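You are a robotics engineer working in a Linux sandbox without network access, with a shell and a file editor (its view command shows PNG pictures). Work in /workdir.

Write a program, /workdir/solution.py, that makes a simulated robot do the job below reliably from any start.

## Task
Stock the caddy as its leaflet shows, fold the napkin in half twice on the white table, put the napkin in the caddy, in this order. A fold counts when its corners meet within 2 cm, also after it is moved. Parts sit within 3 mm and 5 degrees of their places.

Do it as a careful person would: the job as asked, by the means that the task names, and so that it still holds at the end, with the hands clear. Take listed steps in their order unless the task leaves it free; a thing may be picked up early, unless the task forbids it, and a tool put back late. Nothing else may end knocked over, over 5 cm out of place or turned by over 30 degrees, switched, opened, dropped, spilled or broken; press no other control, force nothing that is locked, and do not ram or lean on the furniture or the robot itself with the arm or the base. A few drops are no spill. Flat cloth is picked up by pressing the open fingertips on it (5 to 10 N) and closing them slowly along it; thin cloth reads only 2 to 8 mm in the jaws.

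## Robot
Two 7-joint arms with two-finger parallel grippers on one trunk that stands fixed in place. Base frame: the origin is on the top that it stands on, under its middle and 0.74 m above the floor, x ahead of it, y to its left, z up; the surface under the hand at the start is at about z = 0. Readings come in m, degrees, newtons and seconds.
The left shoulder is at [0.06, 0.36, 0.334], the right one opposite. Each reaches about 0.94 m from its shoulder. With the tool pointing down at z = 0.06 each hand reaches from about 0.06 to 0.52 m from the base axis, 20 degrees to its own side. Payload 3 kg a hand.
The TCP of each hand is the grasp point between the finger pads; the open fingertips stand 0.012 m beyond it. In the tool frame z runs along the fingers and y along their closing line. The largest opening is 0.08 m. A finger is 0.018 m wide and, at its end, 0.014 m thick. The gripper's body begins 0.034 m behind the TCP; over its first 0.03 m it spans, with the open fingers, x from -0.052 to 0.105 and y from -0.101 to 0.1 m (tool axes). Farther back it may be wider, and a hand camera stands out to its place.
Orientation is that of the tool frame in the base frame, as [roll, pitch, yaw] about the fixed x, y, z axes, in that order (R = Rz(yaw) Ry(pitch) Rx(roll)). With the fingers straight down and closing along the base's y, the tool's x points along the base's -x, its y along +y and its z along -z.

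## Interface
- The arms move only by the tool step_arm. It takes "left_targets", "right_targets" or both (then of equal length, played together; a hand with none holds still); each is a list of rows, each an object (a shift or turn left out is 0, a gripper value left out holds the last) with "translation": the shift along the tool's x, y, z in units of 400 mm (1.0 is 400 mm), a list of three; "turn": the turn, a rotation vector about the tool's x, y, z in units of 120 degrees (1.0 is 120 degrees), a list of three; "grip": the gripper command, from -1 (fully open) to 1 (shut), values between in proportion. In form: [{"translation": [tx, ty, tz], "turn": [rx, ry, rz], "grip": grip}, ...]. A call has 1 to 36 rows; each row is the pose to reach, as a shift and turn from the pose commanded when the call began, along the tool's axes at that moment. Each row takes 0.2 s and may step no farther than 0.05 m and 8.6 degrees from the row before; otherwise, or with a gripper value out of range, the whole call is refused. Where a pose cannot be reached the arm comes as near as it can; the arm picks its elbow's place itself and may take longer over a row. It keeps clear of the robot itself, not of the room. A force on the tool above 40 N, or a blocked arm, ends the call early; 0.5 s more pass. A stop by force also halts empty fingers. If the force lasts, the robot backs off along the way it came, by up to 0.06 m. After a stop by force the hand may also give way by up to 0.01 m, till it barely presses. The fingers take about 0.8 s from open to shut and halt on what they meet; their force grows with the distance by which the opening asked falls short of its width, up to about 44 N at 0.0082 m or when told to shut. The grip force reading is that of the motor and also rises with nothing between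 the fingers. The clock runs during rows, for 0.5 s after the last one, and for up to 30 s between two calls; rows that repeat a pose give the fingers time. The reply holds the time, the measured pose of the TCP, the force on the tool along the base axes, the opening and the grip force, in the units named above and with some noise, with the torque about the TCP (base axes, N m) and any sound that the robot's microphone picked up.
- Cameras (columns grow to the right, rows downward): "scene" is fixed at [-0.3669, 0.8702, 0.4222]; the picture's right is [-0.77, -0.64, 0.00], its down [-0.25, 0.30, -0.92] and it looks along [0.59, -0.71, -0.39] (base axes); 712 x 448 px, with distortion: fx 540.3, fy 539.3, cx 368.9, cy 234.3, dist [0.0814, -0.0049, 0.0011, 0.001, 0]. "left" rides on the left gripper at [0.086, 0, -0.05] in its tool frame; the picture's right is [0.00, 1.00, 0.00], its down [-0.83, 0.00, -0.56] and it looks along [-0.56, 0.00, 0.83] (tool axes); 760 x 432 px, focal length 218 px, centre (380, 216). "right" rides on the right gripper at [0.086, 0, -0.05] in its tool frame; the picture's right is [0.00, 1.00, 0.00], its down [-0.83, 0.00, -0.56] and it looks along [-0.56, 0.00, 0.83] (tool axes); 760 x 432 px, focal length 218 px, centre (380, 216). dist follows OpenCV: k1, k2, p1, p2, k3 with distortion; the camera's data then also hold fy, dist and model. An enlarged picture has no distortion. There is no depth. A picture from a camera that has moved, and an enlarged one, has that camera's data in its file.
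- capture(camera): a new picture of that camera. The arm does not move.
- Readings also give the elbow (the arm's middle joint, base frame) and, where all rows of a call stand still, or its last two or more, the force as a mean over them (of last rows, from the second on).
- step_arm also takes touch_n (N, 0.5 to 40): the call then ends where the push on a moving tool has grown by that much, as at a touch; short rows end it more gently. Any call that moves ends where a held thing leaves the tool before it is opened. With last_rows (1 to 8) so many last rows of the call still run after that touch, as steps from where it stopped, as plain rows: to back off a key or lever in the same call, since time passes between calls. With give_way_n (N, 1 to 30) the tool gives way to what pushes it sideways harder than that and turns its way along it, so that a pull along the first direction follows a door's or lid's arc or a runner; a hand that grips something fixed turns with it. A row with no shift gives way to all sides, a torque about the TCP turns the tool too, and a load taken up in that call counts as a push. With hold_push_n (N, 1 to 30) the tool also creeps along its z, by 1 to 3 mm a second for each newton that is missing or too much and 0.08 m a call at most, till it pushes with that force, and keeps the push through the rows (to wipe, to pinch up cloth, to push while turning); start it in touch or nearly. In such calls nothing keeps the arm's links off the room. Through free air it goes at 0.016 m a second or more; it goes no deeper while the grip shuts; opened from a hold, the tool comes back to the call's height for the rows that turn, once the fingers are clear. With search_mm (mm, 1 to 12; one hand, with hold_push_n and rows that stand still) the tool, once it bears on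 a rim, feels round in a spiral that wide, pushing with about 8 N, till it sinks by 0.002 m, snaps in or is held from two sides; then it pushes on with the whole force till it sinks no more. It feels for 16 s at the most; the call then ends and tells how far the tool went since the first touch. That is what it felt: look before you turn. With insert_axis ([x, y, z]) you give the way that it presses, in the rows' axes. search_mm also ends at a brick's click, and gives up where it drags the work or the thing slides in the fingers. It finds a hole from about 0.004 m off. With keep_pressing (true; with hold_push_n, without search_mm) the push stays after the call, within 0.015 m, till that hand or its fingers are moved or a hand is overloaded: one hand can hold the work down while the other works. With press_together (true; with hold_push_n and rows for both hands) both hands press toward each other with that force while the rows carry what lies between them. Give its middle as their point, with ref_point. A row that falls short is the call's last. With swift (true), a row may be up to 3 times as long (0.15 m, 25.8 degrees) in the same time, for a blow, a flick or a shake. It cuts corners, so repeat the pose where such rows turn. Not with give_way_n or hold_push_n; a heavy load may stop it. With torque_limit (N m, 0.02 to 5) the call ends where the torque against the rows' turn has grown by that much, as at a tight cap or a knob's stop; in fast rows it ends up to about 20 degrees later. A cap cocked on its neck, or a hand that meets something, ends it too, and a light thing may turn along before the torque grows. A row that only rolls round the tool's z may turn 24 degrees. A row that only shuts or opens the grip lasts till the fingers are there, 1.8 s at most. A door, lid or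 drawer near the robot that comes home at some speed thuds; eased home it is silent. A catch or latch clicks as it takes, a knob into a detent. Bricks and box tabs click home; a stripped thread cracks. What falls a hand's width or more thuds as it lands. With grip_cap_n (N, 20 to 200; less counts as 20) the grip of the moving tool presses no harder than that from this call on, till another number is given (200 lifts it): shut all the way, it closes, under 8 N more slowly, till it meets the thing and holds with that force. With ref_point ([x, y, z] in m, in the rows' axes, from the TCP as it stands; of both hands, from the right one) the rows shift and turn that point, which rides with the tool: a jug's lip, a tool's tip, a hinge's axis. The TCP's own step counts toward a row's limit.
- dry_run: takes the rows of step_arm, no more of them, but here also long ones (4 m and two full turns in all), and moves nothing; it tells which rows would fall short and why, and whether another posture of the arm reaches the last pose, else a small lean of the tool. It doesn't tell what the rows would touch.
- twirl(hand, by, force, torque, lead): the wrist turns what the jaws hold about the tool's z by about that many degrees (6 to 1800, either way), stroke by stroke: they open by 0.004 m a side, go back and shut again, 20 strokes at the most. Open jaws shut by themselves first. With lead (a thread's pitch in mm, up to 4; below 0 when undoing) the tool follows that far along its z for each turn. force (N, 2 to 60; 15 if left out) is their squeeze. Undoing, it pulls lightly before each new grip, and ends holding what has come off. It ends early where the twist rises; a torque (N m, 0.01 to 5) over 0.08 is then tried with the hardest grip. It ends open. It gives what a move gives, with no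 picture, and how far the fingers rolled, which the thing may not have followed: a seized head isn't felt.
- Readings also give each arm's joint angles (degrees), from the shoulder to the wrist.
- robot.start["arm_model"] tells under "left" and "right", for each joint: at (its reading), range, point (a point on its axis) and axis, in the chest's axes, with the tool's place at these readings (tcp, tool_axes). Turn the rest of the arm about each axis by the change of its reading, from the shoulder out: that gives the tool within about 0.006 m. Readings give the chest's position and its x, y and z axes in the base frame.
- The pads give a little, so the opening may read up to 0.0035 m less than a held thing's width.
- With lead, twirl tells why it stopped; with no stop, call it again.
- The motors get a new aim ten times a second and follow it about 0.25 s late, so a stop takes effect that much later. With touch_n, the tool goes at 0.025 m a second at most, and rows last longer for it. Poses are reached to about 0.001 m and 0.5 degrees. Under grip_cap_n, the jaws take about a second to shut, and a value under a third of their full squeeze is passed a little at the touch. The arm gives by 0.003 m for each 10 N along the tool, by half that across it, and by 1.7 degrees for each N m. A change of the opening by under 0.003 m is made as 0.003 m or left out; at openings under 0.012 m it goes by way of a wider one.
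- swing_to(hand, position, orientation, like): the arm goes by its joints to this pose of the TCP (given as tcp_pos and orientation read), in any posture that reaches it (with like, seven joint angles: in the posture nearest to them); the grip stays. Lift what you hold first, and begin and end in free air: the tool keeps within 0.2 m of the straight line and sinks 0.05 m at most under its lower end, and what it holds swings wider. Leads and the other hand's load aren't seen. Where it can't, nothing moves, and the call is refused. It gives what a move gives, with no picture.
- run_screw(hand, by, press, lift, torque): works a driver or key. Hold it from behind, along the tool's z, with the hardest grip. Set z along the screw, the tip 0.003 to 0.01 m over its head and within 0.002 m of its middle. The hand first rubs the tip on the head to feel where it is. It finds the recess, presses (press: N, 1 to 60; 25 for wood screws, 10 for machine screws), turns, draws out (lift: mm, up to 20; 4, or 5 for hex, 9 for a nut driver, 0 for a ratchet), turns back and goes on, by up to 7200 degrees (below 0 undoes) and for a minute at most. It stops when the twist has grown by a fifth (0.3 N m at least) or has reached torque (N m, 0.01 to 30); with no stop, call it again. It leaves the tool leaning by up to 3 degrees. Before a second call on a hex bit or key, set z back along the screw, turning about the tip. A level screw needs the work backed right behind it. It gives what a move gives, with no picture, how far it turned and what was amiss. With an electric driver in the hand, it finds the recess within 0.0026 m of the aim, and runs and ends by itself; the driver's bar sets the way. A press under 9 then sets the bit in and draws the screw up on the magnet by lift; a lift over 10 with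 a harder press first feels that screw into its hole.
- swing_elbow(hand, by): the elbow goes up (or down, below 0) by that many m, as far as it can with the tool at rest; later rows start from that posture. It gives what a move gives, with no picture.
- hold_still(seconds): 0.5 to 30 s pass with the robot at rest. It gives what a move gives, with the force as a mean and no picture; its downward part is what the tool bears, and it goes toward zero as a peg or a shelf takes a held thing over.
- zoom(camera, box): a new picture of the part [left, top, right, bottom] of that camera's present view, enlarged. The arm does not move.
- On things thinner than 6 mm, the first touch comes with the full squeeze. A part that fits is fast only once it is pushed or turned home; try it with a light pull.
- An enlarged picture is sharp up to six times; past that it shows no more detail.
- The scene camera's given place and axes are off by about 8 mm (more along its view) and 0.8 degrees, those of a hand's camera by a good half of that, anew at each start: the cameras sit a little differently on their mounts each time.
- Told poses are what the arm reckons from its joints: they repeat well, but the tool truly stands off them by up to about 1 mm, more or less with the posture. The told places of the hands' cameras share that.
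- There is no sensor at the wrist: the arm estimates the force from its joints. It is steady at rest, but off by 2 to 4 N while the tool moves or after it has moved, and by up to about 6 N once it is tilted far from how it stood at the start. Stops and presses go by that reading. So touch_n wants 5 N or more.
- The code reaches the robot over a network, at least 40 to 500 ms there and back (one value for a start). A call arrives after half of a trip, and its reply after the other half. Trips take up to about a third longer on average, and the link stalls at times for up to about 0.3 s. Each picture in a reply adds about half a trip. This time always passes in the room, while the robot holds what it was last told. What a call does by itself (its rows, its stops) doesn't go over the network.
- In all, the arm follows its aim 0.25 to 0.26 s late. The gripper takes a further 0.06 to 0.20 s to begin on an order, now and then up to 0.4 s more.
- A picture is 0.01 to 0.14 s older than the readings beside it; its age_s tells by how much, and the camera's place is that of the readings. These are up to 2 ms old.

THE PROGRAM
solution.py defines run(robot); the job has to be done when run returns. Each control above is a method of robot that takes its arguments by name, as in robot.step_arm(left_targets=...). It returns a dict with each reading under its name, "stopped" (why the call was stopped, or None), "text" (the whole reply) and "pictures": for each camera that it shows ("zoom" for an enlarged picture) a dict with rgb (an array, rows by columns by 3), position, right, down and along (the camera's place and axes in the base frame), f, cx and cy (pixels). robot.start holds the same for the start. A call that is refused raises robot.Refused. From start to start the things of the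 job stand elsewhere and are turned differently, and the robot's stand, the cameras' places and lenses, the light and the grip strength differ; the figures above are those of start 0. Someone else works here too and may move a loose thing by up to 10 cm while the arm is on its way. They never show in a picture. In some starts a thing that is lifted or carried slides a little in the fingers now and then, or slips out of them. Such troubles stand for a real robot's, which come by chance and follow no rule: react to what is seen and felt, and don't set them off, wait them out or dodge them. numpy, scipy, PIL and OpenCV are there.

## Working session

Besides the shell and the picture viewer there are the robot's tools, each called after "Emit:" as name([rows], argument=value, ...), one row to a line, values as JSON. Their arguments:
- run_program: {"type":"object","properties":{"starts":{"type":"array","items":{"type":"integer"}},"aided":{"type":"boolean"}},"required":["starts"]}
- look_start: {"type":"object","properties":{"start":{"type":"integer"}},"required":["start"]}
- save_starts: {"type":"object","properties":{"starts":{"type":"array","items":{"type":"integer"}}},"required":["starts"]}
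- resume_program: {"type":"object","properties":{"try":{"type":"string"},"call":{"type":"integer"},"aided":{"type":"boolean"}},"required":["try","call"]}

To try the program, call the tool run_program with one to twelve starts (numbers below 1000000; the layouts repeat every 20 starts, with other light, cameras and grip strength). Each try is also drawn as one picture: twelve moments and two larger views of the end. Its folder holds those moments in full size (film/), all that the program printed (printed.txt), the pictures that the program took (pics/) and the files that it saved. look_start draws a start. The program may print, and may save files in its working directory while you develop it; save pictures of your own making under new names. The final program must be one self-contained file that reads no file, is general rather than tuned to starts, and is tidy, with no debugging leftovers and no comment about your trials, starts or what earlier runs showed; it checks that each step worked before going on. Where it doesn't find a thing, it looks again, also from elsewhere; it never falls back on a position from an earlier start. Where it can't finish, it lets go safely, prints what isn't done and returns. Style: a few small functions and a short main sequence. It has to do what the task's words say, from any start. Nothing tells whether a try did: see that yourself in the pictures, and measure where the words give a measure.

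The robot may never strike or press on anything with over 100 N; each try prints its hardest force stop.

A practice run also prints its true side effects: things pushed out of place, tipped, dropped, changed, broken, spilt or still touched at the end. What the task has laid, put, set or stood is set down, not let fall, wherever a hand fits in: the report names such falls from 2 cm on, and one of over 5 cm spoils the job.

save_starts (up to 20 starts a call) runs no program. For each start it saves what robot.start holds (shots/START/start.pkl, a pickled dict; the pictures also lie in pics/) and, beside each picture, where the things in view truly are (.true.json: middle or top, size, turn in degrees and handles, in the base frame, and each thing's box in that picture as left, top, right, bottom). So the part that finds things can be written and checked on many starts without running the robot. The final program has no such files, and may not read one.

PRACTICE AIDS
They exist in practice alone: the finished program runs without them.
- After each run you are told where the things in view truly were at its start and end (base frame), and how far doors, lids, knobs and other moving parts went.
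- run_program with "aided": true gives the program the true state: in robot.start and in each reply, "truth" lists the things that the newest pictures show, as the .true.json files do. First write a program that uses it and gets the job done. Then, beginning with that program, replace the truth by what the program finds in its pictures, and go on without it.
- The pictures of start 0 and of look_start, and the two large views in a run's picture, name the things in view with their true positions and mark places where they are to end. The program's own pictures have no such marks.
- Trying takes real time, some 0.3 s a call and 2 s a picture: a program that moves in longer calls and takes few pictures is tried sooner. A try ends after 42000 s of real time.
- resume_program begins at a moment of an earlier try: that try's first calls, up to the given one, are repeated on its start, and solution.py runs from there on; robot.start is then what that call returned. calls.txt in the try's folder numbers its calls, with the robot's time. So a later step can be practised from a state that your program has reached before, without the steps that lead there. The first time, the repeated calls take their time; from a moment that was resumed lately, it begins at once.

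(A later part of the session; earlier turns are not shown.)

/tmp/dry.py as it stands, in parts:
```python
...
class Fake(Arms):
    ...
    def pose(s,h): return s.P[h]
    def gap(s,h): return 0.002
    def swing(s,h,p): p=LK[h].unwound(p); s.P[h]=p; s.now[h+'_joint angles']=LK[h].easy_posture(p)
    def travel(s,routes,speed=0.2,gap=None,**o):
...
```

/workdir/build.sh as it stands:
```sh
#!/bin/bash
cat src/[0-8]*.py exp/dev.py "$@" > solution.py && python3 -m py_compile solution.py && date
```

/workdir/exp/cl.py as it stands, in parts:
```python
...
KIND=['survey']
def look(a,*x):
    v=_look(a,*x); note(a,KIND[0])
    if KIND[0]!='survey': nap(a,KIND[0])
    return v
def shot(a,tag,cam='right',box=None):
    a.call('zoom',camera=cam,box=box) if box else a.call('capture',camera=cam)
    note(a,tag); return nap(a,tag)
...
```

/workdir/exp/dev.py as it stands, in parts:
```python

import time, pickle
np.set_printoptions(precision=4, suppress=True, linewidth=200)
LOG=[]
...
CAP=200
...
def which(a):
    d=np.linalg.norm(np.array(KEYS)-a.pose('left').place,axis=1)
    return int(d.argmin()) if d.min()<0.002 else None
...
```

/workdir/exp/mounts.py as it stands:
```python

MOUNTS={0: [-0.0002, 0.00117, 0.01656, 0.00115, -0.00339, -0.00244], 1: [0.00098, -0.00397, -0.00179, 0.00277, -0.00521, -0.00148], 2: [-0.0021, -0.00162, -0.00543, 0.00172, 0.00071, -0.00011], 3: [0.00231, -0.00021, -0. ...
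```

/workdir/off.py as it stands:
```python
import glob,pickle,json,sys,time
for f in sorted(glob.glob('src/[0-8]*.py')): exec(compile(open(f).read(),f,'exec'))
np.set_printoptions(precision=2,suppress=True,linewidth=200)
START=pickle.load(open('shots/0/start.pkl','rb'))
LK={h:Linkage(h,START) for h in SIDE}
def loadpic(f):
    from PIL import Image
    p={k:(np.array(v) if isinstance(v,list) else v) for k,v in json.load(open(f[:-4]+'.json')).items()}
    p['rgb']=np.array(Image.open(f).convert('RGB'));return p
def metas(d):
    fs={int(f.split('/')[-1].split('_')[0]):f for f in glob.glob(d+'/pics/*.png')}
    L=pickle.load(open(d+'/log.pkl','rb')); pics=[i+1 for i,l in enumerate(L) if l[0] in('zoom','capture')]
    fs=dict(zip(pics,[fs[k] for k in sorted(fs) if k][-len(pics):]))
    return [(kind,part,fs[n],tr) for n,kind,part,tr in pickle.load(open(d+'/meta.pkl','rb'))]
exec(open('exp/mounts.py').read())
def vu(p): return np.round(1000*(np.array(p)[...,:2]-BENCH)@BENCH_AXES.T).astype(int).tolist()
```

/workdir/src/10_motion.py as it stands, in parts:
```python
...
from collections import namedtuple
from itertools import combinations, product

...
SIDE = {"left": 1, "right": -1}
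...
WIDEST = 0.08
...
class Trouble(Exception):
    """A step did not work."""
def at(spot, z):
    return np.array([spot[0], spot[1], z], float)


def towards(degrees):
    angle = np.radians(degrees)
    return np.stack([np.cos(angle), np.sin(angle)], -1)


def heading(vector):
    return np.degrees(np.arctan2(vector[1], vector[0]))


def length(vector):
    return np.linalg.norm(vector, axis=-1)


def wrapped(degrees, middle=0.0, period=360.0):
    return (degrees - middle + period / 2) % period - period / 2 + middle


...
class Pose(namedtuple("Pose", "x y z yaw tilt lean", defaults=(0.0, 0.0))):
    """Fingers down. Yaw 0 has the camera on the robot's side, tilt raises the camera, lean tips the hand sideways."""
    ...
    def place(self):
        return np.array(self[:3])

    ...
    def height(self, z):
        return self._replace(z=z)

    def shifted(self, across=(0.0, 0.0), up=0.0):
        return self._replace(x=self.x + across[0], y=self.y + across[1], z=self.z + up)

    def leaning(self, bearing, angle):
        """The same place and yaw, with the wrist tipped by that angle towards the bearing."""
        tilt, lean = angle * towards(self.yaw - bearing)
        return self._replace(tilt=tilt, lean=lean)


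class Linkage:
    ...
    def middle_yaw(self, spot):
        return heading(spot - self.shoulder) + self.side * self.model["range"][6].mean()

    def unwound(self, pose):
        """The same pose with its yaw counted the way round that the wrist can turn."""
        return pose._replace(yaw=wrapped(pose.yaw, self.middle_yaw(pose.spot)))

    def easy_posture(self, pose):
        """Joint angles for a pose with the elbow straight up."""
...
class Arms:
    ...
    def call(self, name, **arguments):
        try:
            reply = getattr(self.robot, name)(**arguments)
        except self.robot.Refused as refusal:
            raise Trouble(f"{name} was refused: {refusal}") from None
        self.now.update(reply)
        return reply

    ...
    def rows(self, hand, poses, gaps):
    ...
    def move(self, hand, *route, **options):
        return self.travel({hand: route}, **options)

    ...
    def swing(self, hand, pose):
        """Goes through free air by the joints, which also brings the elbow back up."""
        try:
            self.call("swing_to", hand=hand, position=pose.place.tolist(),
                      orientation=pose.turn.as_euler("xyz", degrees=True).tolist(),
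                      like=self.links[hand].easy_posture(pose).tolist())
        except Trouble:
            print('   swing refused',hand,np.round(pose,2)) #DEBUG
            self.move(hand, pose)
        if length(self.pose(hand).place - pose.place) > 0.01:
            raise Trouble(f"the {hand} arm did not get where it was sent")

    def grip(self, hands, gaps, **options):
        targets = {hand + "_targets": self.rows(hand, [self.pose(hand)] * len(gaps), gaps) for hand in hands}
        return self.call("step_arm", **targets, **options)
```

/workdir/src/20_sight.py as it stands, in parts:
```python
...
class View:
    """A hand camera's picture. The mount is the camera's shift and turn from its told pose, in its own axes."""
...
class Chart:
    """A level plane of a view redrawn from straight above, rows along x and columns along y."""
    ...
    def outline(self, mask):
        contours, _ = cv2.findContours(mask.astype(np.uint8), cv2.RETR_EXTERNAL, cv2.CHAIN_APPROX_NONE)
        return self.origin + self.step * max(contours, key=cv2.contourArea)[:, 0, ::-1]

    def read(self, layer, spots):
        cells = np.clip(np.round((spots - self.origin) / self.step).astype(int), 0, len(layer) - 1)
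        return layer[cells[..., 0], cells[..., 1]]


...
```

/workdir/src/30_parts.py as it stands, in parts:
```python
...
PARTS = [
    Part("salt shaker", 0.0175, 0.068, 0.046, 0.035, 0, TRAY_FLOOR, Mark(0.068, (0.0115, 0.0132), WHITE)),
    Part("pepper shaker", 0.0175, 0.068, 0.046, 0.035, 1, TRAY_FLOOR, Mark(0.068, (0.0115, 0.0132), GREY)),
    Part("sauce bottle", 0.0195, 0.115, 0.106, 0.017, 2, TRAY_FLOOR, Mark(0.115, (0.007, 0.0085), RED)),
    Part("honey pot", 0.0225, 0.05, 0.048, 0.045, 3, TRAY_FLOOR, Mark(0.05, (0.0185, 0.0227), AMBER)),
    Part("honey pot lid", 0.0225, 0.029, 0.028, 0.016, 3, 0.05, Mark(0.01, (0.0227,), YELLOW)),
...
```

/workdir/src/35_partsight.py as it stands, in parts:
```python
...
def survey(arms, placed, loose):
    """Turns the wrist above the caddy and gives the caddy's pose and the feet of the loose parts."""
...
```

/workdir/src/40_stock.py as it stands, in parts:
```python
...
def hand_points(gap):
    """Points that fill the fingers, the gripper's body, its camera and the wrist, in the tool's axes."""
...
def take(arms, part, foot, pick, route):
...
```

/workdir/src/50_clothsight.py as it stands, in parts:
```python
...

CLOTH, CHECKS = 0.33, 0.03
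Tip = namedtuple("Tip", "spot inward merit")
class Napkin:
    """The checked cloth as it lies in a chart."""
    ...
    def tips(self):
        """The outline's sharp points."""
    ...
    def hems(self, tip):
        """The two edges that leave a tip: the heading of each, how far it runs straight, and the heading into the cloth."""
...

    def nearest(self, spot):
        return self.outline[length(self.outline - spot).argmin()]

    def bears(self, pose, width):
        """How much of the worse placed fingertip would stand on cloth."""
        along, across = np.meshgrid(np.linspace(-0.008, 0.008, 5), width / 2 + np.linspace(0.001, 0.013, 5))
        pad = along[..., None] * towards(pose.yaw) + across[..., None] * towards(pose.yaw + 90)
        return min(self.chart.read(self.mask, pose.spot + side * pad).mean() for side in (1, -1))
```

View /workdir/view/m.jpg

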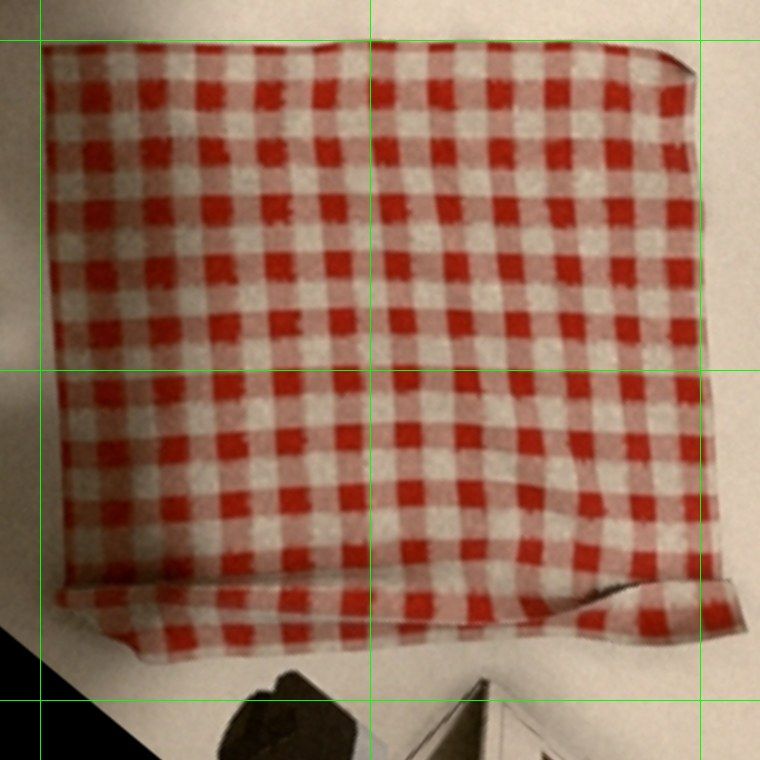

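```bash
cd /workdir && cp -r src /tmp/src_019 && python3 - <<'E'
s=open('src/10_motion.py').read()
a=s.index('        try:\n            self.call("swing_to"'); b=s.index('        if length(self.pose(hand).place - pose.place) > 0.01')
s=s[:a]+'''        self.call("swing_to", hand=hand, position=pose.place.tolist(),
                  orientation=pose.turn.as_euler("xyz", degrees=True).tolist(),
                  like=self.links[hand].easy_posture(pose).tolist())
'''+s[b:]
open('src/10_motion.py','w').write(s)
s=open('src/50_clothsight.py').read()
s=s.replace("CLOTH, CHECKS = 0.33, 0.03","CLOTH, CHECKS = 0.32, 0.029")
s=s[:s.index('    def bears(')]
s=s.replace('''    def nearest(self, spot):
        return self.outline[length(self.outline - spot).argmin()]
''','''    def nearest(self, spots):
        return self.outline[length(self.outline - spots[..., None, :]).argmin(-1)]
''')
s+='''    def bare_hems(self):
        """Pairs of the cloth's corners with a whole straight hem between them and the cloth to its left."""
        corners = [tip.spot for tip in self.tips() if tip.merit > 0.12]
        for first, last in permutations(corners, 2):
            line, bearing = np.linspace(first, last, 30), heading(last - first)
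            if (abs(length(last - first) - CLOTH) < 0.025 and (self.middle - first) @ towards(bearing + 90) > 0
                    and np.percentile(length(self.nearest(line) - line), 80) < 0.015):
                yield self.corner(first, bearing), self.corner(last, bearing + 90)

    def frame(self, bearing):
        """The corners where four lines along its edges meet, anticlockwise from the near right one."""
        middle, size, angle = cv2.minAreaRect(np.float32(self.outline))
        shares = (self.outline - middle) @ towards(np.array([angle, angle + 90])).T / size
        sectors = angle + np.degrees(np.arctan2(shares[:, 1], shares[:, 0]))
        lines = []
        for outward in wrapped(angle, bearing, 90) + np.array([180, 270, 0, 90]):
            edge = np.float32(1000 * self.outline[np.abs(wrapped(sectors - outward)) < 40])
            way, through = cv2.fitLine(edge, cv2.DIST_HUBER, 0, 0, 0).reshape(2, 2) / 1000
            lines.append(np.cross(at(through, 1), at(way, 0)))
        corners = np.cross(lines, np.roll(lines, -1, 0))
        return corners[:, :2] / corners[:, 2:]
'''
open('src/50_clothsight.py','w').write(s)
s=open('src/10_motion.py').read()
s=s.replace("from itertools import combinations, product","from itertools import permutations, product")
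open('src/10_motion.py','w').write(s)
s=open('exp/dev.py').read()
s=s.replace("import time, pickle","import time, pickle\nfrom itertools import combinations")
open('exp/dev.py','w').write(s)
E
cat > src/60_cloth.py <<'E'


# ---------------------------------------------------------------- handling the napkin

# The part of the table that both hands reach, the heading along which they draw the cloth side by side,
# and the bounds that they keep to while they work on it.
BENCH, AHEAD = np.array([0.38, -0.135]), 40
BOUNDS = np.float32([(0.12, -0.2), (0.3, -0.4), (0.78, -0.4), (0.78, -0.06), (0.52, -0.045), (0.52, 0.165), (0.12, 0.165)])
BENCH_AXES = towards(np.array([AHEAD, AHEAD + 90]))
ASIDE = {"left": Pose(0.33, 0.14, 0.25, -45), "right": Pose(0.5, -0.45, 0.27, 0)}
OVERVIEW = Pose(0.48, -0.21, 0.29, 0, 30)
SKIM = 0.019


def bench(ahead, left):
    return BENCH + (ahead, left) @ BENCH_AXES


def see_napkin(arms):
    arms.swing("right", OVERVIEW)
    return Napkin(Chart(look(arms, BENCH, 0.28, 0), BENCH, 0.3, 0.002))


def workable(arms, hand, *grasps):
    """The first grasp that the hand can make, either way round. Near its shoulder an arm cannot press lightly."""
    links = arms.links[hand]
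    for grasp, turn in product(grasps, (0, 180)):
        grasp = links.unwound(grasp._replace(yaw=grasp.yaw + turn))
        spots = (grasp.place + grasp.turn.apply(hand_points(WIDEST)))[:, :2]
        if (0.395 < length(grasp.spot - links.shoulder) < 0.76 and abs(grasp.yaw - links.middle_yaw(grasp.spot)) < 155
                and all(cv2.pointPolygonTest(BOUNDS, spot, False) > 0 for spot in spots)):
            return grasp
    return None


def has_cloth(arms, hand):
    return 0.0011 < arms.gap(hand) < 0.02


def pinch(arms, grasps, width, push=8):
    """Presses the open fingertips on the cloth and shuts them slowly along it."""
    if None in grasps.values():
        raise Trouble("the napkin cannot be pinched where it lies")
    for hand, grasp in grasps.items():
        arms.swing(hand, grasp.height(0.13))
    arms.travel({hand: [grasp.height(0.045)] for hand, grasp in grasps.items()}, gap=width)
    arms.travel({hand: [grasp.height(SKIM)] for hand, grasp in grasps.items()})
    gaps = [width] * 5
    for _ in range(3):
        gaps += [*np.linspace(gaps[-1], 0, int(gaps[-1] / 0.0034) + 1)[1:-1], 0]
        if "left the tool" not in str(arms.grip(grasps, gaps, hold_push_n=push)["stopped"]):
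            break
        gaps = [max(map(arms.gap, grasps))]
    print('   pinch',*[(h,vu(g.spot),round(g.yaw),arms.gap(h)) for h,g in grasps.items()],round(arms.now['time_s']),arms.now['stopped'] or '') #DEBUG
    if not all(has_cloth(arms, hand) for hand in grasps):
        raise Trouble("the fingers did not catch the cloth")


def lay(arms, ends, bearing, hang, lead=0.04):
    """Lifts the cloth till it hangs free, that far below the fingers, and trails it onto the table behind them."""
    steps = [(hang + lead, hang + 0.02), (hang - 0.015, hang - 0.03), (0.025, 0.015), (0, 0)]
    routes = {}
    for hand, end in ends.items():
        here = arms.pose(hand)
        trail = [end.shifted(-back * towards(bearing), up) for back, up in steps]
        routes[hand] = [here.shifted(up=0.05), trail[0].shifted((here.spot - trail[0].spot) * 0.6, 0.01), *trail]
    arms.travel(routes, speed=0.13)
    if not all(has_cloth(arms, hand) for hand in ends):
        raise Trouble("the napkin slipped out")


def abreast(arms, middle, z, bearing, stretch):
    """Where both hands get when they move as one, to face the bearing on either side of a spot."""
    line = arms.pose("left").place - arms.pose("right").place
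    half = (length(line) + stretch) / 2 * towards(bearing + 90)
    return {hand: Pose(*(middle + side * half), z, arms.pose(hand).yaw + wrapped(bearing + 90 - heading(line)))
            for hand, side in SIDE.items()}


def smooth_out(arms, hands, bearing, width):
    """Undoes a pinch: the flap is set down ahead, and the fingers press, open and wipe the cloth flat."""
    way = towards(bearing)
    arms.travel({hand: [arms.pose(hand).shifted(-0.015 * way, -0.015)] for hand in hands}, speed=0.05)
    gaps = np.r_[np.zeros(4), np.linspace(0.013, width, 7), np.full(4, width)]
    shifts = gaps / 2 + np.r_[np.zeros(11), np.linspace(0.007, 0.028, 4)]
    arms.call("step_arm", hold_push_n=5, **{
        hand + "_targets": arms.rows(hand, [arms.pose(hand).shifted(shift * way) for shift in shifts], gaps)
        for hand in hands})


def lay_over(arms, hands, bearing, width):
    """Frees a crease: the jaws open, and the rear finger tips the standing pleat over ahead."""
    way = towards(bearing)
    steps = [(0.005, 0, 0.02), (0.015, 0, 0.04), (0.025, 0.002, 0.04), (0.02 + width / 4, 0.008, 0.04), (0.025 + width / 2, 0.02, 0.04)]
    arms.call("step_arm", **{
        hand + "_targets": arms.rows(hand, [arms.pose(hand).shifted(shift * way, up) for shift, up, _ in steps],
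                                     [gap for _, _, gap in steps]) for hand in hands})


def let_go(arms):
    hands = [hand for hand in SIDE if arms.pose(hand).z < 0.2 or has_cloth(arms, hand)]
    if any(arms.gap(hand) < 0.03 for hand in hands):
        arms.grip(hands, [0.04])
    if hands:
        arms.travel({hand: [arms.pose(hand).height(max(arms.pose(hand).z, 0.14))] for hand in hands})
    if "left" in hands:
        arms.swing("left", ASIDE["left"])


def hem_grasps(napkin, tip, farthest):
    """Pinches that close along the two edges at a tip, as far from it as each runs straight, the farther first."""
    grasps = []
    for bearing, run, inward in napkin.hems(tip):
        spot = napkin.nearest(tip.spot + np.clip(run - 0.04, 0.04, farthest) * towards(bearing))
        grasps.append((run, Pose(*(spot + 0.015 * towards(inward)), 0, inward)))
    print('   tip',vu(tip.spot),'%.2f'%tip.merit,[int(1000*r) for r,_ in grasps]) #DEBUG
    return [grasp for _, grasp in sorted(grasps, reverse=True)]


def draw_out(arms, yaw):
    """Lets the cloth hang from the left hand and trails it over the table, its lowest corner last."""
    far = Pose(*bench(0.07, -0.17), 0.485, yaw).leaning(AHEAD + 90, 25)
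    arms.move("left", arms.pose("left").shifted(up=0.12), far.shifted(0.015 * BENCH_AXES[1]))
    arms.move("left", far, speed=0.01)
    arms.move("left", Pose(*bench(0.055, 0.19), 0.08, yaw), Pose(*bench(0.055, 0.24), 0.05, yaw), speed=0.14)


def bare_a_hem(arms, napkin, attempt):
    """Held by one corner and by an edge well short of the opposite one, the cloth is laid with a whole hem bare."""
    arms.swing("right", ASIDE["right"])
    for tip in sorted(napkin.tips(), key=lambda tip: -tip.merit):
        grasps = [Pose(*(tip.spot + 0.04 * towards(tip.inward)), 0, tip.inward), *hem_grasps(napkin, tip, 0.04)]
        if grasp := workable(arms, "left", *grasps[attempt % 2:]):
            break
    pinch(arms, {"left": grasp}, 0.046)
    draw_out(arms, grasp.yaw - tip.inward + AHEAD - 90)
    napkin = see_napkin(arms)
    tip = max(napkin.tips(), key=lambda tip: length(tip.spot - arms.pose("left").spot))
    pinch(arms, {"right": workable(arms, "right", *hem_grasps(napkin, tip, 0.11))}, 0.048)
    lay(arms, abreast(arms, bench(-0.045, -0.005), 0.025, AHEAD + 15, 0.005), AHEAD + 195, 0.2, 0.02)


def hem_pinches(arms, napkin):
    """A pinch for each hand at the ends of a bare hem, if there is one that they can take."""
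    for right, left in napkin.bare_hems():
        along, inward = towards(heading(left - right) + np.array([0, 90]))
        grasps = {hand: workable(arms, hand, Pose(*(corner + RIDGE * inward - SIDE[hand] * 0.018 * along), 0, heading(-along)))
                  for hand, corner in (("right", right), ("left", left))}
        print('   hem',vu(right),vu(left),[g is not None for g in grasps.values()]) #DEBUG
        if along @ BENCH_AXES[1] > 0.5 and all(grasps.values()):
            return grasps
    return None


def lay_open(arms, grasps):
    pinch(arms, grasps, W0)
    hang = CLOTH - RIDGE - W0 / 2
    lay(arms, abreast(arms, bench(hang - 0.175, -0.015), SKIM + 0.015, AHEAD, 0.003), AHEAD, hang - 0.015, 0.02)
    smooth_out(arms, SIDE, AHEAD, W0)


def shape(napkin, bearing, ahead, across, short, over):
    """The napkin's corners, if it lies as a rectangle of about that size, else None."""
    corners = napkin.frame(bearing)
    excess = length(np.roll(corners, -1, 0) - corners) - (ahead, across, ahead, across)
    blunt = length(napkin.nearest(corners) - corners)
    if np.abs(excess).max() < 0.07: print('   shape',np.round(1000*excess).astype(int).tolist(),np.round(1000*blunt).astype(int).tolist()) #DEBUG
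    return corners if -short < excess.min() and excess.max() < over and blunt.max() < short else None


def spread(arms):
    for attempt in range(8):
        napkin = see_napkin(arms)
        corners = shape(napkin, AHEAD, CLOTH, CLOTH, 0.035, 0.015)
        if corners is not None:
            return corners
        if arms.now['time_s']>GIVE_UP: raise RuntimeError('no spread') #DEBUG
        try:
            if grasps := hem_pinches(arms, napkin):
                lay_open(arms, grasps)
            else:
                bare_a_hem(arms, napkin, attempt)
        except Trouble as trouble:
            print('TROUBLE',trouble) #DEBUG
        let_go(arms)
    raise Trouble("the napkin would not lie open")


def fold_first(arms, corners):
    """Lifted by the middles of two opposite hems, the napkin hangs in halves and is laid down so."""
    grasps = {}
    for hand, near, far in (("right", *corners[:2]), ("left", *corners[:1:-1])):
        along, left = towards(heading(far - near) + np.array([0, 90]))
        spot = near + (CLOTH / 2 + 0.001) * along - SIDE[hand] * INSET * left
        grasps[hand] = workable(arms, hand, Pose(*spot, 0, heading(-left)))
    pinch(arms, grasps, W1)
    hang = (CLOTH - W1) / 2
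    lay(arms, abreast(arms, bench(hang - 0.01, -0.03), 0.022, AHEAD, 0.003), AHEAD, hang)
    print('   F',arms.now['left_ft_force'],arms.now['right_ft_force']) #DEBUG
    lay_over(arms, SIDE, AHEAD, W1)


def fold_second(arms, corners):
    near, far = corners[[0, 3]].mean(0), corners[1:3].mean(0)
    bearing = heading(corners[2:].sum(0) - corners[:2].sum(0)) - 90
    spot = (near + far) / 2 - OFF * towards(bearing)
    pinch(arms, {"right": workable(arms, "right", Pose(*spot, 0, bearing))}, W2)
    shot(arms,'pinch2') #DEBUG
    lay(arms, {"right": Pose(*bench(0.075 - OFF, -0.12), 0.022, AHEAD)}, AHEAD - 90, (CLOTH - W2) / 2 + 0.01)
    shot(arms,'laid2') #DEBUG
    lay_over(arms, ["right"], AHEAD - 90, W2)
E
cat > exp/e17.py <<'E'
def carry(a,q,w,rid):
    b=heading(q[1]-q[0]); spot=q[:2].mean(0)+(rid+w/2)*towards(b+90)
    pinch(a,{'right':workable(a,'right',Pose(*spot,0,b))},w); shot(a,'pinch3')
    lay(a,{'right':Pose(*bench(0.075,-0.07),SKIM+0.015,AHEAD)},AHEAD-90,max(0.16-rid-w,0.08),0.02)
    smooth_out(a,['right'],AHEAD-90,w)
def main(a):
    global CAP,GIVE_UP,RIDGE,W0,W1,W2,INSET,OFF
    s=which(a); a.swing('left',ASIDE['left'])
    if s<8: a.mount=np.array(MOUNTS[s])
    else:
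        a.swing('right',Pose(0.46,-0.42,0.3,0,30)); survey(a,[],PARTS); print('\nMOUNT',s,a.mount.round(5).tolist())
    GIVE_UP=a.now['time_s']+115; CAP=300
    RIDGE,W0=((0.034,0.046),(0.048,0.05))[s%2]
    W1=(0.05,0.08)[s//2%2]; INSET=0.014; W2=0.08; OFF=(0,0.025,0.045)[s%3]
    print('PARAM',RIDGE,W1,OFF)
    KIND[0]='spread'; q=spread(a); print('   FLAT',vu(corners(a)),vu(q))
    fold_first(a,q); let_go(a); KIND[0]='fold1'; n=see_napkin(a); gaps(corners(a),'1')
    q=shape(n,AHEAD,0.16,0.32,0.03,0.04)
    fold_second(a,q); let_go(a); KIND[0]='fold2'; n=see_napkin(a); gaps(corners(a),'2')
    q=shape(n,AHEAD,0.16,0.16,0.04,0.04)
    carry(a,q,*((0.05,0.02),(0.08,0.02),(0.065,0.012))[s//4]); let_go(a); KIND[0]='carry'; n=see_napkin(a); gaps(corners(a),'3')
    q=shape(n,AHEAD,0.16,0.16,0.04,0.04)
E
cat > /tmp/a.py <<'E'
from sq import *
import off
class A: links=LK
off.RIDGE=0.034
for s in (1,2,4,5,6):
    k,p,f,tr=metas(f'runs/018_start{s}')[2]
    n=Napkin(Chart(View(loadpic(f),np.array(MOUNTS[s])),BENCH,0.3,0.002)); t=time.time()
    print(s,[(vu(t.spot),round(float(t.merit),2)) for t in n.tips()],hem_pinches(A,n),shape(n,AHEAD,CLOTH,CLOTH,0.035,0.015),time.time()-t)
for k,p,f,tr in metas('runs/019_start2'):
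    if k in('spread','fold1'):
        n=Napkin(Chart(View(loadpic(f),np.array(MOUNTS[2])),BENCH,0.3,0.002)); print(vu(n.frame(AHEAD)))
        shape(n,AHEAD,CLOTH/(1+(k=='fold1')),CLOTH,0.035,0.015)
from dry import Fake
for yr in (-90,90,10):
    a=Fake(); a.swing('left',Pose(*bench(.05,-.07),0.014,-155)); draw_out(a,-50); print('|',end='')
    a.swing('right',Pose(0.48,-0.18,0.014,yr)); e=abreast(a,bench(-0.045,-0.005),0.025,AHEAD+15,0.005); lay(a,e,AHEAD+195,0.2,0.02); print(e,'|',end='')
    a.swing('right',Pose(0.53,-0.27,0.014,-70)); a.swing('left',Pose(0.43,-0.005,0.014,-70)); h=0.263
    lay(a, abreast(a, bench(h - 0.175, -0.015), SKIM + 0.015, AHEAD, 0.003), AHEAD, h - 0.015, 0.02); print()
E
python3 - < /tmp/a.py
```

```text
   hem [-63, -162] [119, 110] [False, True]
1 [([-105, 287], -0.13), ([-133, 269], -0.07), ([-64, -162], 0.38), ([113, 109], 0.27), ([-162, -86], 0.18)] None None 0.12175893783569336
2 [([-144, 256], -0.08), ([-110, -160], 0.36), ([-117, 242], 0.1), ([33, 26], 0.28), ([-67, -127], 0.05), ([-159, -73], -0.0)] None None 0.13019800186157227
4 [([-81, -131], -0.09), ([-115, 266], 0.13), ([-136, -121], 0.23), ([62, 57], 0.25)] None None 0.08624124526977539
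   hem [-87, -169] [102, 74] [False, True]
5 [([-141, 259], -0.27), ([-83, -167], 0.2), ([97, 71], 0.29), ([-161, -118], -0.07), ([-114, 246], -0.13)] None None 0.11291933059692383
6 [([-129, 268], 0.04), ([-150, -166], 0.17), ([63, 31], 0.28), ([-99, 262], -0.18), ([-118, -163], -0.16), ([-149, -106], -0.22)] None None 0.13442158699035645
[[-94, -206], [98, -61], [-35, 32], [-126, -143]]
[[-9, 66], [107, 7], [138, 282], [59, 335]]
[[-23, -343], [-40, -242], [145, 11], [-84, 178]]
[[-103, -190], [205, -175], [189, 151], [-103, 132]]
   shape [-12, 6, -27, 2] [2, 21, 4, 9]
[[-13, -189], [154, -183], [152, 146], [-14, 152]]
   shape [7, 9, 5, 21] [3, 1, 3, 12]
l58/-15 l68/-15 l10/-7 |l8/9 r6/-4 {'left': Pose(x=np.float64(0.20713636985188813), y=np.float64(-0.068602378306035), z=0.025, yaw=np.float64(-33.76193043609615), tilt=0.0, lean=0.0), 'right': Pose(x=np.float64(0.49034750636426927), y=np.float64(-0.26690895099694334), z=0.025, yaw=np.float64(-73.76193043609614), tilt=0.0, lean=0.0)} |l29/-4 r8/2 
l58/-15 l68/-15 l10/-7 |l8/9 r28/-4 {'left': Pose(x=np.float64(0.20713636985188813), y=np.float64(-0.068602378306035), z=0.025, yaw=np.float64(-33.76193043609615), tilt=0.0, lean=0.0), 'right': Pose(x=np.float64(0.49034750636426927), y=np.float64(-0.26690895099694334), z=0.025, yaw=np.float64(106.23806956390386), tilt=0.0, lean=0.0)} |l29/-4 r8/2 
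l58/-15 l68/-15 l10/-7 |l8/9 r28/-4 {'left': Pose(x=np.float64(0.20713636985188813), y=np.float64(-0.068602378306035), z=0.025, yaw=np.float64(-33.76193043609615), tilt=0.0, lean=0.0), 'right': Pose(x=np.float64(0.49034750636426927), y=np.float64(-0.26690895099694334), z=0.025, yaw=np.float64(26.23806956390385), tilt=0.0, lean=0.0)} |l29/-4 r8/2 
```

```bash
cd /workdir && python3 - <<'E'
s=open('src/60_cloth.py').read()
s=s.replace('''    if hands:
        arms.travel({hand: [arms.pose(hand).height(max(arms.pose(hand).z, 0.14))] for hand in hands})
''','''    if hands:
        arms.travel({hand: [arms.pose(hand).shifted(up=0.03)] for hand in hands})
        arms.travel({hand: [arms.pose(hand).height(max(arms.pose(hand).z, 0.14))] for hand in hands}, gap=WIDEST)
''').replace("OVERVIEW = Pose(0.48, -0.21, 0.29, 0, 30)","OVERVIEW = Pose(0.51, -0.21, 0.29, 0, 30)")
open('src/60_cloth.py','w').write(s)
E
./build.sh exp/mounts.py exp/cl.py exp/e17.py
```

```text
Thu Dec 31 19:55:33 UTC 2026
```

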